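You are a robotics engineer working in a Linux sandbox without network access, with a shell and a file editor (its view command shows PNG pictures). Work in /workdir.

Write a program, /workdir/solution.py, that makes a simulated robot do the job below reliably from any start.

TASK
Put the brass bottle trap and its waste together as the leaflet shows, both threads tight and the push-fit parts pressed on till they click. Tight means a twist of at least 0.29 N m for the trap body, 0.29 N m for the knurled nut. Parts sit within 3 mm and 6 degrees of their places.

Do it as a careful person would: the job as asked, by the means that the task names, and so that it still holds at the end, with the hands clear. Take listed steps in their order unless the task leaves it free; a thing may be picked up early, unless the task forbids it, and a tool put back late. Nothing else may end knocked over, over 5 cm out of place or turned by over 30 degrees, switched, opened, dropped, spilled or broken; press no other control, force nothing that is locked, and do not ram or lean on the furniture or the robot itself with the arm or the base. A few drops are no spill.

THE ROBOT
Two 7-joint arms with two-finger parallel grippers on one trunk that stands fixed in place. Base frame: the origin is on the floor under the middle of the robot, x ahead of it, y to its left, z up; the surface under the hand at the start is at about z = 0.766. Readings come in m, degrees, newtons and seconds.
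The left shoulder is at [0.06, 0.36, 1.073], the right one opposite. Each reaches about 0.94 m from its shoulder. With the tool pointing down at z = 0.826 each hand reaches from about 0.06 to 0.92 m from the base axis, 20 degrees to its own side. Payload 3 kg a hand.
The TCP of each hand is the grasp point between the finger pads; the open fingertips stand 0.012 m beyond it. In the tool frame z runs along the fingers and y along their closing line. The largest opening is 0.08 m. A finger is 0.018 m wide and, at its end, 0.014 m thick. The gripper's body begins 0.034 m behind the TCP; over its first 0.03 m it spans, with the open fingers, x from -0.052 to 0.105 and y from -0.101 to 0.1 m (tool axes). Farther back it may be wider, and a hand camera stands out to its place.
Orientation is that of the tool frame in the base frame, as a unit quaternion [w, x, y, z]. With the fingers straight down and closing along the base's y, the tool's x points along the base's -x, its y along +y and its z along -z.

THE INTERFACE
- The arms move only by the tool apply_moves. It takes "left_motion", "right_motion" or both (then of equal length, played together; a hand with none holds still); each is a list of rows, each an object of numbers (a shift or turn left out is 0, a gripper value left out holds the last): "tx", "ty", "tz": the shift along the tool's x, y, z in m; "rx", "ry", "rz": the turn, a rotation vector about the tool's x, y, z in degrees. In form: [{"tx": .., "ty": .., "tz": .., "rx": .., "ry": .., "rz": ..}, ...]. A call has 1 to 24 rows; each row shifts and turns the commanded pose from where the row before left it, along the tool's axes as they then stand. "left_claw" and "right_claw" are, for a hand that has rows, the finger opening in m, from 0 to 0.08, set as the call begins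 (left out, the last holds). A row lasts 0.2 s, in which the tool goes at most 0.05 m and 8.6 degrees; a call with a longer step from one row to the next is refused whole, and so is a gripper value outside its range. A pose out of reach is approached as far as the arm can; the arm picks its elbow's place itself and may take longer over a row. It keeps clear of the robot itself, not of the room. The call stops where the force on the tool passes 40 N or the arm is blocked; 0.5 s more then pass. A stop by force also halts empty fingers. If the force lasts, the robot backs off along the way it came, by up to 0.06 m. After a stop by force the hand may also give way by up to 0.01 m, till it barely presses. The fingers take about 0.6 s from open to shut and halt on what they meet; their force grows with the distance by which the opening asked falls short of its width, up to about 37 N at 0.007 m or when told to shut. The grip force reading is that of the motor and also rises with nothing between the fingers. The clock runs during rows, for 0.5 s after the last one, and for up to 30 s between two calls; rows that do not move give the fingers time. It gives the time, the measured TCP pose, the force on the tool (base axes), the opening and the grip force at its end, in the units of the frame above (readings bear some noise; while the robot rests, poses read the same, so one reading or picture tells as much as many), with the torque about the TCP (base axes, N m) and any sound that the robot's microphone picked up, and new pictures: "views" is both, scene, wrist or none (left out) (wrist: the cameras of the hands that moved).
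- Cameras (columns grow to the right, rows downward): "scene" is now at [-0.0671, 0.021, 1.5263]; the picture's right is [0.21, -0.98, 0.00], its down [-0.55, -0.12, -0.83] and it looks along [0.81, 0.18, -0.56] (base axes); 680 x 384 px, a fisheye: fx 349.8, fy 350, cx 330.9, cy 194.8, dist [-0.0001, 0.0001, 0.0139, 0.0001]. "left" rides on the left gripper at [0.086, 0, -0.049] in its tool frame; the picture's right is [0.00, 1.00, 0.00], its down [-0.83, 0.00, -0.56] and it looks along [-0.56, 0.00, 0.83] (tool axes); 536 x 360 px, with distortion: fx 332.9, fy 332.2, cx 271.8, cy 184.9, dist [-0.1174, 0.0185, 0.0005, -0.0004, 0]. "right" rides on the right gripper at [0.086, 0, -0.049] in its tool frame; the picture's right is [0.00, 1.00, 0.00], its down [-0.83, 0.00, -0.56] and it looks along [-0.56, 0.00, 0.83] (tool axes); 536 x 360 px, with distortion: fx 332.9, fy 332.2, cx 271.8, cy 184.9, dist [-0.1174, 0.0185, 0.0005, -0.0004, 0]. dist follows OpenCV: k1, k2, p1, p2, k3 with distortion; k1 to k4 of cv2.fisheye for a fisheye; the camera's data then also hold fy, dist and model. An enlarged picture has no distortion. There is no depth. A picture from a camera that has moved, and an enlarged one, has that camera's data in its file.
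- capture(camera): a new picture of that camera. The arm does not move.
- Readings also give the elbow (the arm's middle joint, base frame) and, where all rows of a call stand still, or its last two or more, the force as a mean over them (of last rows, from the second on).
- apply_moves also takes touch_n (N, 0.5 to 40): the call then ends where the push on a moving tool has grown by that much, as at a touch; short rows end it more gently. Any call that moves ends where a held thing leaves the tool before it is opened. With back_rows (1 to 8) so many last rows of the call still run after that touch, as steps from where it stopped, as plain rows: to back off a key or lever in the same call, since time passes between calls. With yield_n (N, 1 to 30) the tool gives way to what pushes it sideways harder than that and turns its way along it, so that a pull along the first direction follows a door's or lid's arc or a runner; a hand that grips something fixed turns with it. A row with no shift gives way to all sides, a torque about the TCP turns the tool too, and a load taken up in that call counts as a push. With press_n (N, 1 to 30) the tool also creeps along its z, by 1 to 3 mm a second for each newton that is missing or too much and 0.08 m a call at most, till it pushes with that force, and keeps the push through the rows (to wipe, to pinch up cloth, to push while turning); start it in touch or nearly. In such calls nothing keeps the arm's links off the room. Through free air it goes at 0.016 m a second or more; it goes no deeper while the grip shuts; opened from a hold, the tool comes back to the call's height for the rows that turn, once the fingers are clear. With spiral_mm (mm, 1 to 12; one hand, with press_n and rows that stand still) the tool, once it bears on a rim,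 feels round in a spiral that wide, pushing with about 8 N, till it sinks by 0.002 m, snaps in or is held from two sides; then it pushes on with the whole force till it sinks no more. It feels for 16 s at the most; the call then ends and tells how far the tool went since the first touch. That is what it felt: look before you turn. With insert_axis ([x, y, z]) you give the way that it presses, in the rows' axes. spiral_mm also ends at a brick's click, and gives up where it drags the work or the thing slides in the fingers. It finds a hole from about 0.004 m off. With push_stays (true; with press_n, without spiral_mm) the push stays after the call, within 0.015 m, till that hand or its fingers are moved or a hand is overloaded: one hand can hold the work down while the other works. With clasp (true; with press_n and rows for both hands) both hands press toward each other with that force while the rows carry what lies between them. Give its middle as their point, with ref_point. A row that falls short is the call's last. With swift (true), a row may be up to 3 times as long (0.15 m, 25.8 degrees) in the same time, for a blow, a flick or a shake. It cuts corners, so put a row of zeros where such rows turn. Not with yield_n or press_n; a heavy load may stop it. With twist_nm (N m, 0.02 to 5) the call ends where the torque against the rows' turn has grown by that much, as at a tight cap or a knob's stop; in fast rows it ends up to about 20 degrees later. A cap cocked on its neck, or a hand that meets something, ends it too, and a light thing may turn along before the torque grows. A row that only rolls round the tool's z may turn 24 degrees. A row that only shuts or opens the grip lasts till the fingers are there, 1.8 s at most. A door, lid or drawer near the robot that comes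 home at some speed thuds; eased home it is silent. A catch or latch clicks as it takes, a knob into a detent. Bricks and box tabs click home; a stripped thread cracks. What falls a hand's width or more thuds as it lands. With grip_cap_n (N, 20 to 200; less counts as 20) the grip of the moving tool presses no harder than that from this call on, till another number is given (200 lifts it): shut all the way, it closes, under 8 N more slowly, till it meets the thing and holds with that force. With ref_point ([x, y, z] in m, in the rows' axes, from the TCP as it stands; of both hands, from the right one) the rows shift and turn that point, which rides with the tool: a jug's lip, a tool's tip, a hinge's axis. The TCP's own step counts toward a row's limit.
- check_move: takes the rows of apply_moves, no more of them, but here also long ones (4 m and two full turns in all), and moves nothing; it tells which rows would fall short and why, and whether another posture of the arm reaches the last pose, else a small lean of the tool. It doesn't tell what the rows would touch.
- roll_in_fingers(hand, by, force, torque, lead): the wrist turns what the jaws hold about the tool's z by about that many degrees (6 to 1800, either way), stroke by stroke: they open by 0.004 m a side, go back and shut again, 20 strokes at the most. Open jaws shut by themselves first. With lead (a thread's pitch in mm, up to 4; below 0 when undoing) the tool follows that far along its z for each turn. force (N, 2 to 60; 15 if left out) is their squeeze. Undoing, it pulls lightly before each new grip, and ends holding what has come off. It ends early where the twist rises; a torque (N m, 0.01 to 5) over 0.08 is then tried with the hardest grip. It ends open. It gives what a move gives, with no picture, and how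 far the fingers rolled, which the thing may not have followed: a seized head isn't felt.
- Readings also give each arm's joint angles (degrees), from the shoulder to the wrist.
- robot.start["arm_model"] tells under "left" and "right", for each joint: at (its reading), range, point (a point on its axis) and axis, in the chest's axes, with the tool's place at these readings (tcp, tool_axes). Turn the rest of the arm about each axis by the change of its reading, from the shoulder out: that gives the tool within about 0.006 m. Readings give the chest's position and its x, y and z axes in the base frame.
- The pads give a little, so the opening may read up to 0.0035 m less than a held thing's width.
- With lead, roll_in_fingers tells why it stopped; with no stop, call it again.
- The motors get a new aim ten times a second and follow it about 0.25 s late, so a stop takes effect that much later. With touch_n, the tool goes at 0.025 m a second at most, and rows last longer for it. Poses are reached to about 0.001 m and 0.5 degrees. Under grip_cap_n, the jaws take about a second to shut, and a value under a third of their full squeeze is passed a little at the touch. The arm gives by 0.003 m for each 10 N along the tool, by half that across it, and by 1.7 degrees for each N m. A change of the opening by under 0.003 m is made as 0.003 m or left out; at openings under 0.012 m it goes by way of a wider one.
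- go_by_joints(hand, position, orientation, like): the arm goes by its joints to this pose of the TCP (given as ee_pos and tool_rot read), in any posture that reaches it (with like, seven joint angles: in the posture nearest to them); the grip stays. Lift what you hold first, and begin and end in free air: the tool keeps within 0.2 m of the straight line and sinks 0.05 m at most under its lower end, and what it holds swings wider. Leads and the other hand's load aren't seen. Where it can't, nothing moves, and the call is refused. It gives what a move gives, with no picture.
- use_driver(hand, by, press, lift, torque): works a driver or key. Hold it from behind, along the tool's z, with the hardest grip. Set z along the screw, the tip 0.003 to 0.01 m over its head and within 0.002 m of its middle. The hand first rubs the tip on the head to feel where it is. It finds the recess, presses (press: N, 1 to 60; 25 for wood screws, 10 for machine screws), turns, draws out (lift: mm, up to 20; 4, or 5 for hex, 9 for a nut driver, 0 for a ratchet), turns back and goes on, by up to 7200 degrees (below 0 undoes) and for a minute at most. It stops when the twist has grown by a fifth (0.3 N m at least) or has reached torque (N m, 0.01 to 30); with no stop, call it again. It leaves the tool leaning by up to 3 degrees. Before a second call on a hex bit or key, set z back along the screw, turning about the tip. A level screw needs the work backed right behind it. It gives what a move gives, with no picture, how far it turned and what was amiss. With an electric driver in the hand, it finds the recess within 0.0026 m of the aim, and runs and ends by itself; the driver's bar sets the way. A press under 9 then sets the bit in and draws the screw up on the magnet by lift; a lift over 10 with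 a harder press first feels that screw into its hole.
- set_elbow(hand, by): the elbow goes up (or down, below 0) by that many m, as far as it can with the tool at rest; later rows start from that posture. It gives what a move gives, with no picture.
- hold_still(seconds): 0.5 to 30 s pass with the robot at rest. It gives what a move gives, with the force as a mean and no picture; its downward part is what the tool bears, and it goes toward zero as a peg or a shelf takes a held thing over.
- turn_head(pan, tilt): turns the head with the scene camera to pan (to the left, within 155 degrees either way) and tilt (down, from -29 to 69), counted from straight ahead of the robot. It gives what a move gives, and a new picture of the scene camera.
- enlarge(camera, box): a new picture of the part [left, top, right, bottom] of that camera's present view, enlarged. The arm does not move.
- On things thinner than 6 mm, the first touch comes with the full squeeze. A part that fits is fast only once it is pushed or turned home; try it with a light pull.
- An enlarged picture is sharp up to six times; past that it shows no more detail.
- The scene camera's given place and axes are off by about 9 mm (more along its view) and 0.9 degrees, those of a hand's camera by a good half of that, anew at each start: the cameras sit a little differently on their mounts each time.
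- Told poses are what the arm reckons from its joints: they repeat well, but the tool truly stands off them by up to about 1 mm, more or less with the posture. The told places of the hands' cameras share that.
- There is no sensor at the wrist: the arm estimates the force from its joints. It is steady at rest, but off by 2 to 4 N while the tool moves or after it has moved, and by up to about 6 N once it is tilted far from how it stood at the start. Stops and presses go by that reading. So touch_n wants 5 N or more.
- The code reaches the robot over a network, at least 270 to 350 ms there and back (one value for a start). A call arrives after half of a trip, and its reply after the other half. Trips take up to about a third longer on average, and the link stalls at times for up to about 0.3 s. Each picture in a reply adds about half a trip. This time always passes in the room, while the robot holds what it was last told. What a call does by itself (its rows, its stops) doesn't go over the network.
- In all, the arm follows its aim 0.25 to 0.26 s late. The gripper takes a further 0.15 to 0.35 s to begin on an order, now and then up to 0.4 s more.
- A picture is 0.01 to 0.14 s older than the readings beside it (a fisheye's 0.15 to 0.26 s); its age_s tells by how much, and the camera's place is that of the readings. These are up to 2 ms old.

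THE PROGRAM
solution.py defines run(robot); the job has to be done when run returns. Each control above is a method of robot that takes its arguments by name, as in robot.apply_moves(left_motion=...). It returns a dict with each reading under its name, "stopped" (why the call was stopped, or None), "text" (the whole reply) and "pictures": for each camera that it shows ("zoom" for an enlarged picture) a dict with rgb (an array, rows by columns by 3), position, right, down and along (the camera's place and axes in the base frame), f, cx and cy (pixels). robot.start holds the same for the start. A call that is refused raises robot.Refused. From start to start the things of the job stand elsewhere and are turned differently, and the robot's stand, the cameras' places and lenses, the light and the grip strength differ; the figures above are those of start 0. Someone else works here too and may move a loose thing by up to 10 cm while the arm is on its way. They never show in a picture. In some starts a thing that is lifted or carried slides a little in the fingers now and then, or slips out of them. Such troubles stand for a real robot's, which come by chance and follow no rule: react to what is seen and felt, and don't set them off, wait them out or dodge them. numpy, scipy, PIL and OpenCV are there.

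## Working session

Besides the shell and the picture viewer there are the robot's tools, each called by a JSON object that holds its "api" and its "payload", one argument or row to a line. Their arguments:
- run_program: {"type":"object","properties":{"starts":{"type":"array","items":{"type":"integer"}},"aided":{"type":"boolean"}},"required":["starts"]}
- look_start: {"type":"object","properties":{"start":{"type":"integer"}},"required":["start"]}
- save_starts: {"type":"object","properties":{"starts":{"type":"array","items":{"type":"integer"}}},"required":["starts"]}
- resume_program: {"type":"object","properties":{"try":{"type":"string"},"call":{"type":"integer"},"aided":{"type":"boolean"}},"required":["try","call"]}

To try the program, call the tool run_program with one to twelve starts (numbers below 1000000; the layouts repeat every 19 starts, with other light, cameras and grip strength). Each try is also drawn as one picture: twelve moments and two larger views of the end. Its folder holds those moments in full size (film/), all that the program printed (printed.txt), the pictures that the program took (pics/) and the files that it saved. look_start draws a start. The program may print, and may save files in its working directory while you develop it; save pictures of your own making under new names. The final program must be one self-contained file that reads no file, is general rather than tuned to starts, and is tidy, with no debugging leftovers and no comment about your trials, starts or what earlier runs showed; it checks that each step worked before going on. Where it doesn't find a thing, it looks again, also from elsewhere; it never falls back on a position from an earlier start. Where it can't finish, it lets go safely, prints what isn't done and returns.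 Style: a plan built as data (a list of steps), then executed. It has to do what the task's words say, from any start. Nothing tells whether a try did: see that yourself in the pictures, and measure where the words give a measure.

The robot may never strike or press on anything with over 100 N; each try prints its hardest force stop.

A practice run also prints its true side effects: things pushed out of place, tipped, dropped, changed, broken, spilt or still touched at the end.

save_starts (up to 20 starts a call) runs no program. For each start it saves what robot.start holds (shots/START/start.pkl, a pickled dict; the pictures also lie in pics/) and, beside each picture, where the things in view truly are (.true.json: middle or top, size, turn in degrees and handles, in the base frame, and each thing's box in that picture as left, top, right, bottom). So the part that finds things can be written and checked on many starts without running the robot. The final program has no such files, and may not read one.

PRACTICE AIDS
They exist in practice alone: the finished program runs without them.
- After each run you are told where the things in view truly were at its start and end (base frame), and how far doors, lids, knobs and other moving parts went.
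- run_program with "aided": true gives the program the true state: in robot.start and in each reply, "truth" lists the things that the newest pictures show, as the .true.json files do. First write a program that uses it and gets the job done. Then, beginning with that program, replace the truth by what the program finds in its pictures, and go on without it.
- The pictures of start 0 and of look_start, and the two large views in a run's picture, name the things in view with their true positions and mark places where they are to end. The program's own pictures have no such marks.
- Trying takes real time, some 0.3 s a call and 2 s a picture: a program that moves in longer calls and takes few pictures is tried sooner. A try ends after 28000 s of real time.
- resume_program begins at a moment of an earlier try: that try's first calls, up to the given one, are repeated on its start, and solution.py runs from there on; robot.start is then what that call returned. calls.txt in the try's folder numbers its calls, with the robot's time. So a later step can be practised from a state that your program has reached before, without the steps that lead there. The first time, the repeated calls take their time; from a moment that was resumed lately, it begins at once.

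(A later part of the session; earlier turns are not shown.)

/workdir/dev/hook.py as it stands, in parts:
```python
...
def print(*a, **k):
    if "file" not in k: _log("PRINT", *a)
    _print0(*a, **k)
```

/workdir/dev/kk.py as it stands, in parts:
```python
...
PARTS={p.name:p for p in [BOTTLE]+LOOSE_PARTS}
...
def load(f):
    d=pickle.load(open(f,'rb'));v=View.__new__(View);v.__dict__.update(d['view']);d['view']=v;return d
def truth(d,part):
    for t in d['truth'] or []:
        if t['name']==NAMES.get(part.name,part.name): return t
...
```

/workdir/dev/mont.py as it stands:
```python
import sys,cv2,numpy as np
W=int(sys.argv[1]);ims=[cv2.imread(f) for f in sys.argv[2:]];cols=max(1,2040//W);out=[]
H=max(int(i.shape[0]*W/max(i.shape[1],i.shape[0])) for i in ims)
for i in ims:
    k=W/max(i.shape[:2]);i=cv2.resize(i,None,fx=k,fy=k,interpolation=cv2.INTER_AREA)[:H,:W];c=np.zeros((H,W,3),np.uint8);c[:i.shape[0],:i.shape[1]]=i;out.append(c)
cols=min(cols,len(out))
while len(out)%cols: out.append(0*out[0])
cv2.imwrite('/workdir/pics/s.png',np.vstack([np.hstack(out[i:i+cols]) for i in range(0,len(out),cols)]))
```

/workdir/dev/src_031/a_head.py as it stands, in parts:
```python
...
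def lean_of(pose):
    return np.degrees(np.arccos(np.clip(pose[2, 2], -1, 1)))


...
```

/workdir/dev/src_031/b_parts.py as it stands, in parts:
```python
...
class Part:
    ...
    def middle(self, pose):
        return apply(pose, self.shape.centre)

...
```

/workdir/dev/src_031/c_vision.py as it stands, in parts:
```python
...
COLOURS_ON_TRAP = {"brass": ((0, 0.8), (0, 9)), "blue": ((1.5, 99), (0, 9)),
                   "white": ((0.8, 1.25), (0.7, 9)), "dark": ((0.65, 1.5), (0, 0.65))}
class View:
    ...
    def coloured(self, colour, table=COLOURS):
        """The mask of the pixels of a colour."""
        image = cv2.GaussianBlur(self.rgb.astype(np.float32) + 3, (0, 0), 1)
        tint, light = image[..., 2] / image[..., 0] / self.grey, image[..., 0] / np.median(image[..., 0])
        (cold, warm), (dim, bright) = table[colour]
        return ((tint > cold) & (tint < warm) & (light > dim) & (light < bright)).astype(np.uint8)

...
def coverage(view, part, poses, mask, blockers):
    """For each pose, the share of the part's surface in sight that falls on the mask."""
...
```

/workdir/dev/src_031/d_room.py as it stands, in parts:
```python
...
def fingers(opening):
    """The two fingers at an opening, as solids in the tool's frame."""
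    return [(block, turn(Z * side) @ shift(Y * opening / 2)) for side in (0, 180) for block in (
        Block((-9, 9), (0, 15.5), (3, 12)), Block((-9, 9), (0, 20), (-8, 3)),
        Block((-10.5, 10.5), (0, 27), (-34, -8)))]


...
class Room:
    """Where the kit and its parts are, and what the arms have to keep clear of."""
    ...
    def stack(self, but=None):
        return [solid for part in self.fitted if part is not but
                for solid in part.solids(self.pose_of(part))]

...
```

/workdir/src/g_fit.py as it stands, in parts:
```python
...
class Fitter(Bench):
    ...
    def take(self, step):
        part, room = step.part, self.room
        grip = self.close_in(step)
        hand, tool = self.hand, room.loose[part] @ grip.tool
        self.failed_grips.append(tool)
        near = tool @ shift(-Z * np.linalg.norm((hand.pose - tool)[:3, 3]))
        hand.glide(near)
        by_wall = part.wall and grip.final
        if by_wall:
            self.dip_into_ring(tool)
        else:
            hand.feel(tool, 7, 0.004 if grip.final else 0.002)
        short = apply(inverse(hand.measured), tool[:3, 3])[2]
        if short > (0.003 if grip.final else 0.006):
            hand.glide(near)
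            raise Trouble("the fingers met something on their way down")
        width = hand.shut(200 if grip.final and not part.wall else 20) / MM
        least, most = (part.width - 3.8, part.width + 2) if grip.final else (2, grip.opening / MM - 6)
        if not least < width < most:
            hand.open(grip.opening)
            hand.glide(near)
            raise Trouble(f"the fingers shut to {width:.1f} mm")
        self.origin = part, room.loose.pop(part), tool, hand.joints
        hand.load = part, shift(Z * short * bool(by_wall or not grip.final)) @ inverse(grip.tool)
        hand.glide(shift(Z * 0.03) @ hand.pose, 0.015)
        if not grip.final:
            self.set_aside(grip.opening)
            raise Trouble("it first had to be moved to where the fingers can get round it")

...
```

```bash
cd /workdir; cp -r src dev/src_032; for s in 300 301 302 303 304 307 308 309; do echo "#### $s"; dev/sm.sh 032_start$s 30 | cut -c1-420 | sed 's/it first had to be moved to where the fingers can get round it/ASIDE/g; s/<<[0-9]* DEV taken>>/OK/g'; done
```

```text
#### 300

[36 t80 c81] white_seal 0: E.84 E.79 OK <<50 DEV drop white seal swing at [-0.02 -0.13  0.27]>> (thud) 
[55 t146 c84] white_seal 1: E.83 E.83 E.76 OK <<77 DEV drop white seal lift at [ 0.02 -0.08  0.04]>> 
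[82 t219 c174] white_seal 2: E.83 E.75 OK 
[97 t248 c178] waste_body 0: E.60 E.60 OK <<107 DEV drop waste body rise at [-0.05 -0.12  0.13]>> (thud) 
[112 t276 c182] waste_body 1: E.62 E.58 OK 
[126 t305 c186] blue_washer 0: E.78 E.76 OK <<138 DEV drop blue washer rise at [0.02 0.14 0.22]>> (thud) 
[143 t337 c191] blue_washer 1: E.46!None E.79 E.76 OK <<163 DEV drop blue washer lift at [0.02 0.09 0.02]>> 
[168 t390 c207] blue_washer 2: E.78 E.77 OK 
[181 t419 c213] flange 0: E.67 E.69 OK <<195 DEV drop flange swing at [-0.03 -0.18  0.27]>> (thud) 
[200 t462 c222] flange 1: E.43!None E.49!None nosurvey:flange E.44!None nosurvey:flange E.45!None nosurvey:flange E.42!None nosurvey:flange E.46!None <<280 no hand gets at it>> nosurvey:flange E.14!None nosurvey:flange <<303 DEV TIME LIMIT>> 303   932 END cpu 976 real 3232 rss 496
#### 301

[36 t72 c80] black_seal 0: E.78 E.74 OK <<49 DEV drop black seal lift at [-0.05  0.14  0.04]>> 
[54 t134 c83] black_seal 1: E.79 E.75 OK <<66 DEV drop black seal rise at [-0.06  0.13  0.12]>> (thud) 
[71 t164 c86] black_seal 2: E.69 E.66 E.77 E.73 <<90 ASIDE>> E.75 E.75 OK 
[106 t234 c99] trap_body 0: E.68 E.66 OK <<117 DEV drop trap body swing at [0.08 0.13 0.12]>> (thud) 
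[122 t270 c111] trap_body 1: E.63 E.63 OK 
[145 t347 c182] blue_washer 0: E.77 E.69 OK <<155 DEV drop blue washer rise at [0.02 0.15 0.2 ]>> (thud) 
[160 t378 c190] blue_washer 1: E.75 E.75 E.64 OK <<172 DEV drop blue washer rise at [0.03 0.14 0.19]>> 
[177 t417 c203] blue_washer 2: E.47!None E.77 E.73 OK 
[202 t471 c217] dome 0: E.79 E.71 OK <<215 DEV drop dome lift at [ 0.04 -0.28  0.03]>> 
[220 t504 c222] dome 1: E.75 E.74 OK 
[234 t534 c227] white_seal 0: E.84 E.79 OK <<246 DEV drop white seal lift at [-0.05 -0.21  0.03]>> 
[251 t563 c230] white_seal 1: E.85 E.77 OK <<263 DEV drop white seal lift at [-0.05 -0.21  0.03]>> 
[268 t593 c234] white_seal 2: E.82 E.75 <<285 ASIDE>> E.72 E.64 OK 
[303 t670 c247] flange 0: E.67 E.68 OK <<316 DEV drop flange lift at [-0.05 -0.3   0.02]>> 
[321 t707 c256] flange 1: E.71 E.67 OK 
[335 t736 c260] knurled_nut 0: E.69 E.70 OK <<346 DEV drop knurled nut swing at [ 0.03 -0.13  0.22]>> (thud) 
[351 t767 c266] knurled_nut 1: E.59!None E.67!None <<380 DEV TIME LIMIT>> 380   900 END cpu 678 real 2913 rss 792
#### 302

[36 t76 c77] black_seal 0: E.80 E.75 OK <<50 DEV drop black seal swing at [-0.03  0.1   0.12]>> 
[55 t141 c80] black_seal 1: E.78 E.77 E.74 <<80 ASIDE>> E.78 E.76 OK <<91 DEV drop black seal lift at [-0.19 -0.    0.02]>> 
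[96 t248 c124] black_seal 2: E.77 E.75 OK 
[113 t282 c128] dome 0: E.74 E.72 OK <<126 DEV drop dome rise at [ 0.04 -0.28  0.28]>> (thud) 
[131 t319 c134] dome 1: E.74 E.67 E.66 OK 
[147 t360 c146] white_seal 0: E.85 E.82 OK <<159 DEV drop white seal lift at [-0.05 -0.21  0.04]>> 
[164 t388 c148] white_seal 1: E.84 E.78 OK <<176 DEV drop white seal lift at [-0.05 -0.21  0.03]>> 
[181 t419 c151] white_seal 2: E.83 E.76 <<197 ASIDE>> E.63 E.62 OK 
[213 t485 c160] waste_body 0: E.65 E.63 OK <<224 it slipped out of the fingers>> E.62 E.61 OK <<236 DEV drop waste body rise at [-0.05 -0.12  0.19]>> (thud) 
[241 t537 c169] waste_body 1: E.69 E.64 <<256 ASIDE>> E.64 E.64 OK 
[270 t599 c181] blue_washer 0: E.81 E.75 OK <<281 DEV drop blue washer swing at [0.01 0.09 0.24]>> (thud) 
[286 t632 c189] blue_washer 1: E.81 E.76 <<311 ASIDE>> E.76 E.75 OK <<324 DEV drop blue washer lift at [-0.19 -0.24  0.01]>> 
[329 t726 c210] blue_washer 2: E.77 E.75 OK 
[343 t754 c214] flange 0: E.67 E.68 OK <<353 DEV drop flange lift at [-0.05 -0.3   0.02]>> 
[358 t783 c220] flange 1: E.69 E.68 OK 
[372 t816 c226] hair_catcher 0: E.67 E.64 OK <<385 DEV drop hair catcher swing at [ 0.03 -0.08  0.28]>> (thud) 
[390 t848 c230] hair_catcher 1: E.73 E.72 <<406 DEV TIME LIMIT>> 406   900 END cpu 272 real 2203 rss 652
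#### 303

[36 t74 c75] black_seal 0: E.80 E.78 OK <<49 DEV drop black seal rise at [-0.05  0.13  0.11]>> 
[54 t137 c78] black_seal 1: E.79 E.78 OK <<66 DEV drop black seal lift at [-0.06  0.13  0.03]>> 
[71 t167 c81] black_seal 2: E.76 E.76 <<85 ASIDE>> E.82 E.80 OK 
[99 t229 c90] dome 0: E.70 E.69 OK <<112 DEV drop dome lift at [ 0.04 -0.28  0.03]>> 
[117 t265 c96] dome 1: E.80 E.69 OK 
[131 t295 c100] white_seal 0: E.84 E.82 OK <<143 DEV drop white seal rise at [-0.05 -0.21  0.18]>> (thud) 
[148 t324 c103] white_seal 1: E.81 E.76 OK <<160 DEV drop white seal lift at [-0.05 -0.22  0.03]>> 
[165 t354 c106] white_seal 2: E.83 E.78 <<179 ASIDE>> E.68 E.64 OK 
[193 t416 c117] flange 0: E.66 E.66 OK <<203 DEV drop flange rise at [-0.05 -0.3   0.23]>> (thud) 
[208 t442 c121] flange 1: E.62 E.66 OK 
[222 t471 c125] blue_washer 0: E.81 E.77 OK <<236 DEV drop blue washer swing at [0.02 0.1  0.24]>> (thud) 
[241 t512 c133] blue_washer 1: E.80 E.75 <<264 ASIDE>> E.79 E.77 OK <<275 DEV drop blue washer swing at [-0.15  0.    0.24]>> (thud) 
[280 t591 c151] blue_washer 2: E.77 E.76 OK 
[301 t634 c160] waste_body 0: E.59 E.60 OK <<312 DEV drop waste body lift at [-0.05 -0.12  0.03]>> 
[317 t662 c165] waste_body 1: E.60 E.61 OK 
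[331 t693 c170] hair_catcher 0: E.65 E.64 OK <<341 DEV drop hair catcher lift at [ 0.04 -0.12  0.03]>> 
[346 t719 c175] hair_catcher 1: E.65 E.64 OK 
[360 t749 c181] inlet_tube 0: E.79 E.79 E.76 OK <<376 DEV drop inlet tube swing at [0.11 0.07 0.14]>> (thud) 
[381 t795 c194] inlet_tube 1: E.79 E.81 E.73 OK 
[405 t872 c308] trap_body 0: E.61 E.59 E.58 <<416 DEV TIME LIMIT>> 416   900 END cpu 322 real 2514 rss 412
#### 304

[35 t71 c77] white_seal 0: E.83 E.75 OK <<49 DEV drop white seal swing at [-0.04 -0.19  0.27]>> (thud) 
[54 t133 c80] white_seal 1: E.82 E.78 <<73 the fingers shut to 0.0 mm>> E.80 E.72 <<89 ASIDE>> E.73 E.65 OK <<100 DEV drop white seal lift at [-0.19 -0.24  0.02]>> 
[105 t256 c177] white_seal 2: E.72 E.65 OK 
[121 t287 c182] dome 0: E.75 E.74 OK <<131 DEV drop dome lift at [ 0.04 -0.28  0.02]>> 
[136 t315 c188] dome 1: E.77 E.82 E.81 E.82 OK 
[154 t357 c200] blue_washer 0: E.80 E.74 OK <<167 DEV drop blue washer lift at [0.02 0.15 0.03]>> 
[172 t392 c207] blue_washer 1: E.67 E.72 E.66 <<190 ASIDE>> E.73 E.72 OK <<200 DEV drop blue washer lift at [-0.19 -0.08  0.02]>> 
[205 t468 c230] blue_washer 2: E.75 E.73 OK 
[219 t499 c236] waste_body 0: E.55 E.56 OK <<231 DEV drop waste body swing at [-0.03 -0.09  0.24]>> (thud) 
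[236 t532 c244] waste_body 1: E.56 E.50 OK 
[258 t603 c330] black_seal 0: E.73 E.71 OK <<273 DEV drop black seal swing at [-0.04  0.11  0.12]>> (thud) 
[278 t635 c333] black_seal 1: E.58 E.60 E.57 E.48 E.56 E.52 E.58 E.51 E.54!None <<307 no hand gets at it>> E.73 E.72 E.69 <<332 ASIDE>> E.83 E.14!None E.83 E.80 OK <<360 DEV drop black seal lift at [-0.17  0.03  0.01]>> 
[365 t891 c490] black_seal 2: E.82 E.80 <<371 DEV TIME LIMIT>> 371   901 END cpu 494 real 2576 rss 719
#### 307

[36 t73 c77] blue_washer 0: E.80 E.77 OK <<47 DEV drop blue washer lift at [0.02 0.15 0.03]>> 
[52 t132 c83] blue_washer 1: E.77 E.80 E.77 OK <<69 DEV drop blue washer rise at [0.02 0.14 0.23]>> (thud) 
[74 t179 c95] blue_washer 2: E.77 E.78 E.72 <<91 ASIDE>> E.79 E.75 OK 
[105 t245 c107] flange 0: E.67 E.66 OK <<118 DEV drop flange swing at [-0.04 -0.22  0.27]>> (thud) 
[123 t276 c111] flange 1: E.72 E.70 E.72 OK 
[146 t347 c194] white_seal 0: E.58 E.58 E.58 E.58 E.58 E.58 <<158 no hand gets at it>> E.28!None nosurvey:white seal nosurvey:white seal nosurvey:white seal E.55 E.58 E.59 E.59 E.59 <<195 no hand gets at it>> nosurvey:white seal nosurvey:white seal nosurvey:white seal E.54 E.58 E.59 E.59 E.59 E.59 <<220 no hand gets at it>> nosurvey:white seal nosurvey:white seal nosurvey:white seal E.39!None nosurvey:white seal nosu
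[306 t682 c315] trap_body 0: E.59 E.61 OK <<317 DEV drop trap body lift at [0.1  0.17 0.02]>> 
[322 t720 c328] trap_body 1: E.62 E.62 E.65 OK 
[340 t774 c352] black_seal 0: E.79 E.76 OK <<353 DEV drop black seal swing at [-0.05  0.11  0.12]>> 
[358 t804 c355] black_seal 1: E.79 E.76 E.73 <<383 ASIDE>> E.84 E.81 OK <<395 DEV drop black seal lift at [-0.19  0.    0.01]>> <<396 DEV TIME LIMIT>> 396   901 END cpu 394 real 2403 rss 678
#### 308

[36 t75 c78] white_seal 0: E.83 E.74 OK <<49 DEV drop white seal lift at [-0.05 -0.21  0.03]>> 
[54 t138 c81] white_seal 1: E.80 E.79 OK <<70 DEV drop white seal swing at [-0.04 -0.17  0.27]>> (thud) 
[75 t180 c86] white_seal 2: E.71 E.68 E.71 E.70 E.69 E.56 <<94 no hand gets at it>> E.14!None E.15!None E.68 E.70 E.70 E.71 <<130 no hand gets at it>> E.72 E.70 E.71 E.70 E.70 E.71 <<150 no hand gets at it>> E.71 E.68 E.70 E.70 E.70 E.69 <<170 no hand gets at it>> E.71 E.83 E.75 <<195 ASIDE>> E.73 E.66 OK <<208 the force on the tool passed its li
[208 t727 c714] hair_catcher 0: E.67 E.62 OK <<220 DEV drop hair catcher swing at [ 0.02 -0.07  0.28]>> (thud) 
[225 t757 c718] hair_catcher 1: E.56 E.55 E.54 E.54 E.53 E.54 <<245 no hand gets at it>> E.54 E.54 E.54 E.55 E.54 E.54 <<265 no hand gets at it>> E.54 E.53 E.54 E.54 <<282 DEV TIME LIMIT>> 282   900 END cpu 794 real 2825 rss 619
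#### 309

[36 t85 c134] black_seal 0: E.74 E.72 OK <<49 DEV drop black seal rise at [-0.05  0.13  0.08]>> 
[54 t146 c137] black_seal 1: E.76 E.75 <<66 the fingers shut to 0.3 mm>> E.69 E.74 E.70 <<80 ASIDE>> E.76 E.75 OK <<93 DEV drop black seal swing at [-0.11  0.1   0.12]>> (thud) 
[98 t229 c151] black_seal 2: E.77 E.76 <<119 ASIDE>> E.76 E.73 OK 
[133 t323 c187] hair_catcher 0: E.61 E.57 OK <<145 DEV drop hair catcher lift at [ 0.04 -0.12  0.03]>> 
[150 t354 c192] hair_catcher 1: E.62 E.58 OK 
[168 t396 c200] white_seal 0: E.85 E.82 OK <<181 DEV drop white seal swing at [-0.04 -0.16  0.27]>> (thud) 
[186 t428 c202] white_seal 1: E.17!None E.15!None E.19!None E.15!None E.45!None E.14!None <<247 no hand gets at it>> E.26!None E.58!None E.15!None <<290 DEV TIME LIMIT>> 290   915 END cpu 1005 real 3198 rss 672
```

```bash
cd /workdir; F='s/F \[.*\] w/w/; s/q \[[^]]*\]//'; echo "== 301"; awk '$1>=346' runs/032_start301/log.txt | grep -v SURVEY | sed -E "$F" | cut -c1-230 | head -40; grep -n "40 N" runs/032_start301/log.txt runs/032_start308/log.txt | cut -c1-250; echo "== 308";  awk '$1>=186 && $1<=210' runs/032_start308/log.txt | cut -c1-230
```

```text
== 301
 346   758     apply r 2  [ 607.4 -102.1 1012.4] y14.8 l0.2 w49.6   
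 346   758 PRINT DEV drop knurled nut swing at [ 0.03 -0.13  0.22]
 347   760     apply r 3 {'_claw': 0.0586} [ 602.6  -76.  1012.1] y14.8 l0.2 w58.7   ['heard: thud']
 348   761     apply r 2  [ 602.7  -76.2 1012.3] y14.8 l0.2 w58.7   
 349   763     apply r 1 {'_claw': 0.0} [ 602.7  -75.7 1012.2] y14.8 l0.2 w0.0   
 350   764     apply r 1 {'_claw': 0.01} [ 602.7  -75.7 1012.2] y14.8 l0.2 w9.9   
 351   767     apply r 3 {'touch_n': 12} [ 602.4  -75.8 1062.3] y14.8 l0.2 w9.9   
 351   767 ===== 19 take the knurled_nut 1 cpu 266 real 1983
 351   767 TRUTH TRUE [0.622, -0.087, 0.784] yaw -88.0 tilt 0 z [0.775, 0.794]
 352   769     go_by r 0  [ 493.6 -299.5 1123.5] y6.1 l2.7 w9.9   
 353   771     go_by r 0  [ 329.3 -410.1 1080.4] y0.1 l0.1 w9.9   
 359   807     go_by r 0  [ 516.3 -293.8 1035.4] y-17.9 l5.7 w9.9   
 360   810     go_by r 0  [600.8 -75.2 870.3] y-29.8 l15.0 w9.9   
 361   812     apply r 1 {'_claw': 0.0634} [600.7 -75.1 870.4] y-29.8 l15.0 w63.1   
 362   812 EXAMINE knurled nut 0.58 0.59 None TRUE [0.622, -0.087, 0.784] yaw -88.0 tilt 0 z [0.775, 0.794]
 363   815     go_by r 0  [ 516.  -295.5 1036. ] y-18.0 l6.1 w63.1   
 364   817     go_by r 0  [ 330.1 -410.8 1080.4] y0.0 l0.1 w63.1   
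 370   854     go_by r 0  [ 501.1 -300.4 1076.1] y-1.2 l2.3 w63.1   
 371   856     go_by r 0  [601.5 -84.5 948.8] y-0.1 l0.4 w63.1   
 372   856 EXAMINE knurled nut 0.24 0.27 0.64 0.38 0.25 0.64 0.67 0.30 0.40 0.25 0.30 None TRUE [0.622, -0.087, 0.784] yaw -88.0 tilt 0 z [0.775, 0.794]
 373   862     go_by r 0  [ 502.2 -298.9 1075.6] y-0.8 l2.4 w63.1   
 374   864     go_by r 0  [ 329.9 -409.1 1079.9] y-0.3 l0.1 w63.1   
 380   900     go_by r 0  [ 515.7 -293.9 1034.9] y-17.9 l5.9 w63.1   
 380   900 PRINT DEV TIME LIMIT
 380   900 END cpu 678 real 2913 rss 792
runs/032_start308/log.txt:205: 208   727 PRINT Trying to take the white_seal 2: the left hand was stopped: stopped in row 1 (left hand): the force on the tool passed its limit at 40 N (the readings are from after the stop); the commanded pose is now 
== 308
 186   680     apply l 14 {'touch_n': 7} [ 524.  -120.7  798.6] y118.0 l0.2 F [1.4, 0.6, 3.9] M [-0.11, 0.34, 0.0] w23.1 q [  17   49   32   97  -35   45 -176]  
 187   682     apply l 1 {'grip_cap_n': 20, '_claw': 0.0} [ 524.  -121.   798.6] y118.0 l0.2 F [0.1, 1.1, 3.3] M [-0.08, 0.12, 0.14] w9.2 q [  18   49   32   97  -35   45 -176]  
 188   684     apply l 3  [ 523.7 -120.5  827.2] y118.0 l0.1 F [1.4, -1.0, -1.7] M [0.1, 0.23, -0.23] w9.2 q [  16   46   34   98  -33   47 -176]  
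 189   687     apply l 1  [ 523.9 -120.4  857.2] y118.0 l0.1 F [0.2, -0.5, -1.8] M [0.12, 0.17, -0.19] w9.2 q [  15   43   36   98  -32   50 -177]  
 190   690     go_by l 0  [ 470.9 -146.6  857.4] y-166.3 l0.1 F [2.0, 0.2, -0.4] M [0.18, 0.33, -0.19] w9.2 q [ 22  39  33 103 -28  46 -98]  
 191   693     go_by l 0  [ 419.8 -165.1  857.8] y-90.4 l0.2 F [1.6, -0.2, -0.5] M [0.12, 0.3, -0.22] w9.2 q [ 29  35  29 107 -24  44 -20]  
 192   694     apply l 1  [ 419.6 -165.3  853.8] y-89.8 l0.2 F [0.8, -0.3, -0.1] M [0.2, 0.06, 0.01] w9.2 q [ 29  36  29 107 -24  44 -19]  
 193   698     apply l 17 {'touch_n': 7} [ 419.6 -164.9  786.9] y-89.8 l0.0 F [1.7, 0.4, 0.7] M [0.19, 0.25, -0.06] w9.2 q [ 32  43  25 105 -28  38 -17]  
 194   700     apply l 1 {'_claw': 0.0226} [ 419.5 -164.8  786.7] y-89.8 l0.2 F [1.6, 0.4, 0.9] M [0.17, 0.25, -0.06] w22.2 q [ 32  43  25 105 -28  38 -17]  
 195   701     apply l 2  [ 419.7 -164.9  846.2] y-89.8 l0.0 F [0.7, -1.0, -1.3] M [0.18, 0.17, 0.05] w22.2 q [ 29  36  28 107 -24  43 -19]  
 195   701 PRINT Trying to take the white_seal 2: it first had to be moved to where the fingers can get round it
 195   701 TRUTH TRUE [0.396, -0.164, 0.769] yaw -93.0 tilt 180 z [0.766, 0.772]
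 196   706     go_by l 0  [ 371.8 -167.3  860.5] y-85.1 l0.3 F [2.1, -0.6, -1.9] M [0.21, 0.21, -0.17] w22.2 q [ 24  34  37 112 -30  43  -6]  
 197   706 EXAMINE white seal 0.70 0.73 mid [ 396.1  -163.01  769.2 ] lean 0.0 head 0.0 foot 766.2 TRUE [0.396, -0.164, 0.769] yaw -93.0 tilt 180 z [0.766, 0.772]
 198   708     apply l 2  [ 372.3 -165.1  807. ] y-85.1 l0.2 F [1.3, -0.8, 1.2] M [0.13, 0.18, 0.04] w22.2 q [ 27  40  33 111 -34  38  -4]  
 199   708 EXAMINE white seal 0.66 0.66 mid [ 396.25 -163.13  769.2 ] lean 0.0 head 0.0 foot 766.2 TRUE [0.396, -0.164, 0.769] yaw -93.0 tilt 180 z [0.766, 0.772]
 200   710     apply l 1  [ 372.3 -165.2  807.1] y-85.1 l0.2 F [1.6, -0.8, 0.6] M [0.1, 0.1, 0.11] w22.2 q [ 27  40  33 112 -34  38  -4]  
 201   712     apply l 6 {'touch_n': 7} [ 372.8 -164.9  784.1] y-85.1 l0.2 F [0.9, 1.0, 0.8] M [-0.11, 0.02, -0.16] w22.2 q [ 29  42  31 111 -35  37  -3]  
 202   714     apply l 6 {'touch_n': 7} [ 372.6 -165.2  778.6] y-85.1 l0.0 F [-0.5, 1.9, 6.4] M [0.28, 0.26, 0.13] w22.2 q [ 29  43  30 110 -36  36  -3]  
 203   715     apply l 1  [ 372.6 -165.2  778.6] y-85.1 l0.0 F [-0.1, 1.1, 4.4] M [0.26, 0.23, 0.13] w22.2 q [ 29  43  30 110 -36  36  -3]  
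 204   717     apply l 1 {'grip_cap_n': 20, '_claw': 0.0} [ 372.2 -165.6  778.6] y-85.1 l0.0 F [1.5, 0.7, 4.9] M [0.16, 0.26, 0.15] w9.2 q [ 29  43  30 110 -36  36  -3]  
 205   718     apply l 3  [ 372.3 -164.9  807.8] y-85.1 l0.0 F [0.0, 0.5, -2.0] M [-0.13, 0.09, -0.25] w9.2 q [ 27  40  32 112 -33  38  -4]  
 205   718 PRINT DEV taken
 206   720     go_by l 0  [ 372.7 -164.9  820.6] y-85.1 l0.2 F [0.6, 0.8, -1.4] M [0.09, 0.24, -0.14] w9.2 q [ 26  38  34 112 -32  39  -5]  
 207   725     apply l 22 {'touch_n': 7} [ 372.3 -165.6  778.6] y-85.1 l0.2 F [0.5, -0.3, 2.3] M [0.2, 0.24, -0.01] w9.2 q [ 29  43  30 110 -35  36  -3]  
 208   727     apply l 1 {'_claw': 0.0192} [ 372.3 -165.4  778.7] y-85.1 l0.0 F [0.3, -0.4, -1.1] M [0.15, 0.0, -0.04] w15.8 q [ 29  43  30 110 -35  36  -3] stopped in row 1 (left hand): the force on the tool passed its limit a 
 208   727 PRINT Trying to take the white_seal 2: the left hand was stopped: stopped in row 1 (left hand): the force on the tool passed its limit at 40 N (the readings are from after the stop); the commanded pose is now the measur
 208   727 PRINT DEV FAILED take the white_seal 2 TRUE [0.396, -0.163, 0.769] yaw -91.0 tilt 180 z [0.766, 0.772]
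 208   727 ===== 6 take the hair_catcher 0 cpu 714 real 2480
 208   727 TRUTH TRUE [0.618, -0.04, 0.793] yaw -90.0 tilt 0 z [0.775, 0.811]
 209   731     apply l 1  [ 372.6 -165.6  808.5] y-85.1 l0.0 F [0.6, 0.9, -1.7] M [-0.02, 0.12, -0.22] w15.2 q [ 28  39  32 112 -33  38  -5]  
 210   733     go_by l 0  [618.5 -37.6 888.4] y-24.8 l0.2 F [0.1, 0.2, -1.5] M [-0.14, 0.18, 0.03] w15.2 q [ 18  38  20  94 -16  51  20]  
```

```bash
cd /workdir; ls runs/032_start30{0,1,4,7,8,9}/v*exam* | awk -F/ '{printf "%s/%s ", substr($2,10), substr($3,2,4)}'; echo; for s in 300 301 304 307 308 309; do grep -E "EXAMINE" runs/032_start$s/log.txt | tail -0; done; P() { ls runs/032_start$1/v0$2_exam*; }; python3 dev/mont.py 500 $(ls runs/032_start300/v*exam* | awk -F/v '$2+0>200' | head -3) $(ls runs/032_start301/v*exam* | awk -F/v '$2+0>351' | head -2) $(ls runs/032_start304/v*exam* | awk -F/v '$2+0>278' | head -2) $(ls runs/032_start307/v*exam* | awk -F/v '$2+0>146' | head -1) $(ls runs/032_start308/v*exam* | awk -F/v '$2+0>75' | head -2) $(ls runs/032_start308/v*exam* | awk -F/v '$2+0>225' | head -2) $(ls runs/032_start309/v*exam* | awk -F/v '$2+0>186' | sed -n '1p;5p;8p')
```

```text
300/0040 300/0042 300/0066 300/0068 300/0070 300/0085 300/0087 300/0100 300/0102 300/0115 300/0117 300/0131 300/0133 300/0146 300/0156 300/0158 300/0171 300/0173 300/0187 300/0189 300/0211 300/0221 300/0237 300/0252 300/0266 300/0280 300/0295 301/0040 301/0042 301/0057 301/0059 301/0074 301/0076 301/0079 301/0081 301/0092 301/0094 301/0109 301/0111 301/0134 301/0136 301/0148 301/0150 301/0163 301/0165 301/0167 301/0181 301/0192 301/0194 301/0208 301/0210 301/0223 301/0225 301/0237 301/0239 301/0254 301/0256 301/0271 301/0273 301/0291 301/0293 301/0309 301/0311 301/0324 301/0326 301/0338 301/0340 301/0362 301/0372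 304/0039 304/0041 304/0065 304/0067 304/0076 304/0078 304/0091 304/0093 304/0108 304/0110 304/0124 304/0126 304/0139 304/0141 304/0143 304/0145 304/0160 304/0162 304/0175 304/0178 304/0180 304/0193 304/0195 304/0208 304/0210 304/0223 304/0225 304/0247 304/0249 304/0263 304/0265 304/0288 304/0290 304/0292 304/0294 304/0297 304/0299 304/0302 304/0304 304/0307 304/0317 304/0319 304/0321 304/0338 304/0340 304/0351 304/0353 304/0368 304/0370 307/0040 307/0042 307/0058 307/0062 307/0064 307/0077 307/0079 307/0081 307/0094 307/0096 307/0110 307/0112 307/0133 307/0135 307/0137 307/0148 307/0150 307/0152 307/0154 307/0156 307/0158 307/0169 307/0187 307/0189 307/0191 307/0193 307/0195 307/0210 307/0212 307/0214 307/0216 307/0218 307/0220 307/0235 307/0288 307/0310 307/0312 307/0327 307/0329 307/0331 307/0343 307/0345 307/0369 307/0371 307/0373 307/0385 307/0387 308/0040 308/0042 308/0060 308/0062 308/0084 308/0086 308/0088 308/0090 308/0092 308/0094 308/0105 308/0114 308/0124 308/0126 308/0128 308/0130 308/0140 308/0142 308/0144 308/0146 308/0148 308/0150 308/0160 308/0162 308/0164 308/0166 308/0168 308/0170 308/0180 308/0182 308/0184 308/0197 308/0199 308/0212 308/0214 308/0235 308/0237 308/0239 308/0241 308/0243 308/0245 308/0255 308/0257 308/0259 308/0261 308/0263 308/0265 308/0275 308/0277 308/0279 308/0281 309/0040 309/0042 309/0057 309/0059 309/0068 309/0070 309/0072 309/0082 309/0084 309/0109 309/0111 309/0121 309/0123 309/0138 309/0140 309/0157 309/0159 309/0171 309/0173 309/0197 309/0207 309/0217 309/0227 309/0237 309/0247 309/0257 309/0272 309/0282 
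```

View /workdir/pics/s.png

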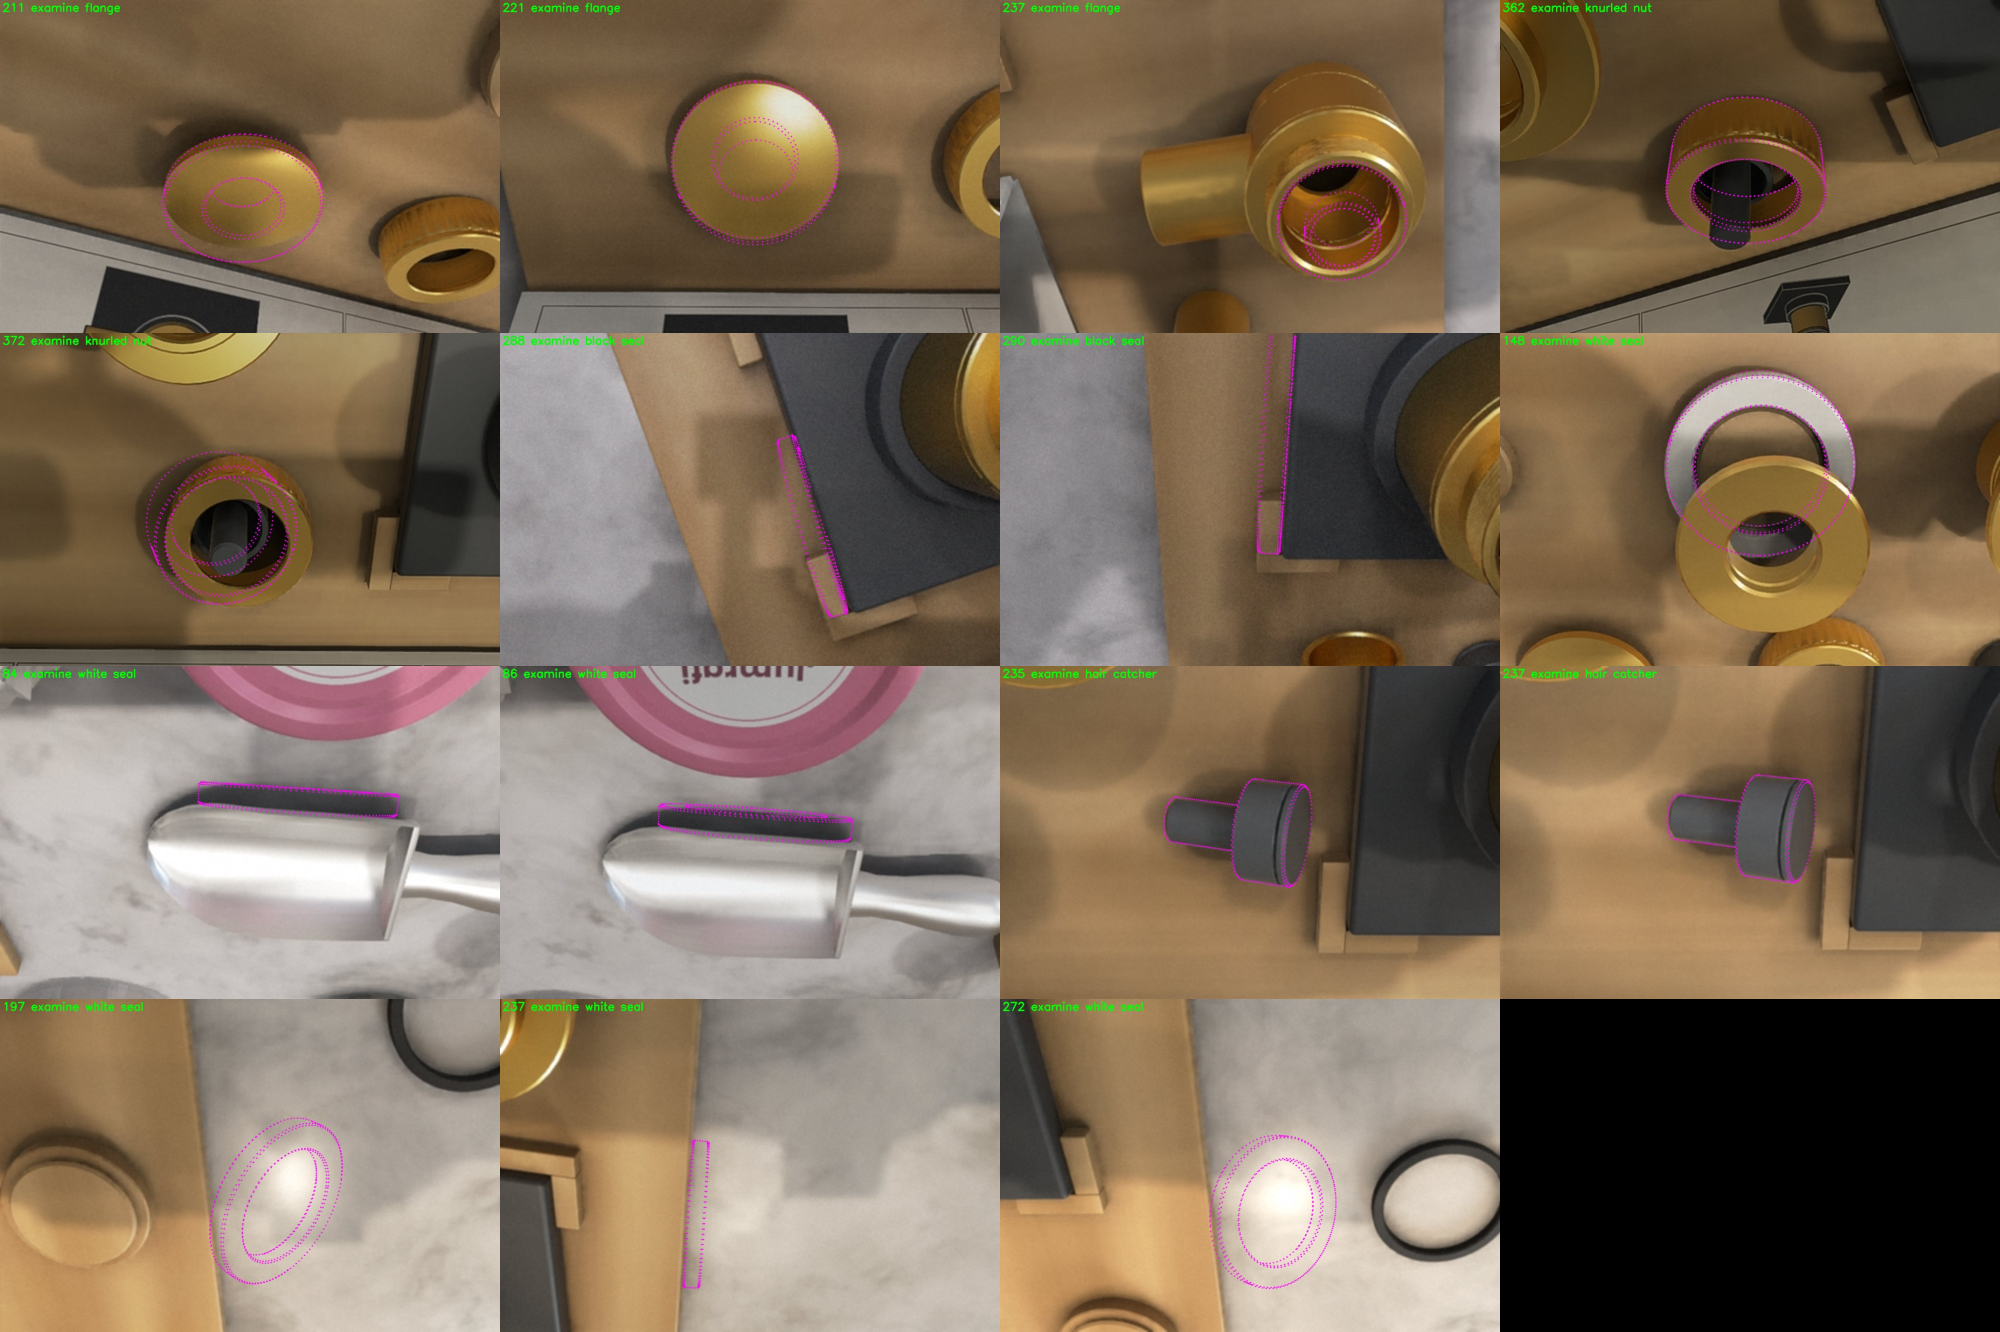

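```bash
cd /workdir; grep -n -B4 -A1 "passed its limit" runs/032_start301/log.txt | cut -c1-250; cd dev; cat > t_col.py <<'E'
from kk import *
import sys
cv2.setNumThreads(1)
rows=[]
for f in sorted(sum([glob.glob('/workdir/runs/%s/k*_examine.pkl'%a) for a in sys.argv[1].split(',')],[])):
    d=load(f);part=PARTS[d['part']];v=d['view'];T=d['result'];st=d['state'];t=truth(d,part)
    if T is None: continue
    room=Room(st['kit']);room.fitted={PARTS[a]:P for a,P in st['fitted'].items()}
    bl=[(a,st['tool']@p) for a,p in fingers(st['width'])]+room.stack()
    c=coverage(v,part,[T],v.coloured(part.colour,COLOURS_ON_TRAP),bl)[0]
    good=None if t is None else np.linalg.norm(part.middle(T)[:2]-t['centre'][:2])<0.02
    rows.append((part.name,good,c,f[14:-12],lean_of(T)))
for p in PARTS:
    for g in (True,False,None):
        r=sorted([x for x in rows if x[0]==p and x[1]==g],key=lambda x:x[2])
        if r: print(p,g,len(r),' '.join('%.2f'%x[2] for x in (r[:4]+r[-2:])),r[0][3] if g!=False else r[-1][3])
E
python3 t_col.py '032_*' & python3 t_col.py '031_*,029_*' > /tmp/b.txt; wait; cat /tmp/b.txt
```

```text
108-  93   210     apply l 2  [363.4  10.  806.7] y-69.9 l0.1 F [2.3, -0.4, 0.2] M [-0.03, 0.25, 0.13] w18.8 q [  7  23  37 142 -35  23   5]  
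109-  94   210 EXAMINE black seal 0.74 0.75 mid [385.65  18.32 768.4 ] lean 0.0 head 0.0 foot 765.9 TRUE [0.387, 0.018, 0.768] yaw -124.0 tilt 0 z [0.766, 0.771]
110-  95   212     apply l 1  [363.4  10.1 806.2] y-69.9 l0.1 F [1.9, 0.1, 0.2] M [-0.06, 0.26, 0.12] w18.8 q [  7  23  36 142 -36  23   5]  
111-  96   214     apply l 6 {'touch_n': 7} [363.3  10.7 783.7] y-69.9 l0.1 F [3.6, -0.8, 1.2] M [0.06, 0.32, 0.09] w18.8 q [ 11  26  32 141 -40  21   8]  
112:  97   216     apply l 6 {'touch_n': 7} [363.   10.3 778.4] y-69.9 l0.1 F [3.4, -1.3, 0.4] M [0.16, 0.44, 0.1] w18.8 q [ 12  27  31 140 -41  21   9] stopped in row 6 (left hand): the force on the tool passed its limit a 
113-  98   217     apply l 2 {'touch_n': 7} [363.1  10.3 778.4] y-69.9 l0.1 F [3.5, -1.1, 0.7] M [0.17, 0.42, 0.08] w18.8 q [ 12  27  31 140 -41  21   9] stopped in row 2 (left hand): the force on the tool changed by as much 
black seal True 57 0.64 0.65 0.68 0.68 0.91 0.92 032_start302/k0070
black seal False 8 0.26 0.26 0.28 0.29 0.33 0.33 032_start304/k0294
trap body True 12 0.85 0.85 0.86 0.87 0.89 0.89 032_start307/k0331
inlet tube True 6 0.82 0.82 0.83 0.84 0.84 0.85 032_start303/k0368
blue washer True 48 0.58 0.58 0.61 0.63 0.89 0.89 032_start304/k0162
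knurled nut True 2 0.90 0.90 0.90 0.90 032_start301/k0338
waste body True 20 0.57 0.76 0.84 0.84 0.87 0.87 032_start302/k0259
white seal True 69 0.33 0.35 0.46 0.46 0.85 0.88 032_start307/k0187
white seal False 22 0.08 0.09 0.12 0.14 0.88 0.89 032_start308/k0092
flange True 19 0.85 0.88 0.88 0.88 0.89 0.90 032_start301/k0324
hair catcher True 30 0.35 0.54 0.61 0.65 0.75 0.76 032_start302/k0403
dome True 19 0.81 0.83 0.85 0.85 0.89 0.90 032_start304/k0141
black seal None 55 0.67 0.68 0.68 0.69 0.82 0.84 031_start225/k0040
trap body None 39 0.85 0.85 0.86 0.86 0.89 0.89 029_start219/k0056
inlet tube None 30 0.81 0.81 0.82 0.82 0.85 0.85 029_start215/k0113
blue washer None 30 0.57 0.58 0.64 0.66 0.81 0.83 031_start225/k0151
knurled nut None 32 0.87 0.87 0.88 0.88 0.90 0.90 029_start219/k0157
waste body None 30 0.85 0.85 0.85 0.85 0.88 0.88 031_start223/k0269
white seal None 34 0.55 0.56 0.57 0.57 0.76 0.81 031_start225/k0278
flange None 32 0.87 0.87 0.87 0.87 0.90 0.90 029_start217/k0298
hair catcher None 32 0.57 0.65 0.67 0.67 0.80 0.83 031_start227/k0361
dome None 32 0.83 0.83 0.86 0.87 0.89 0.89 031_start222/k0414
```

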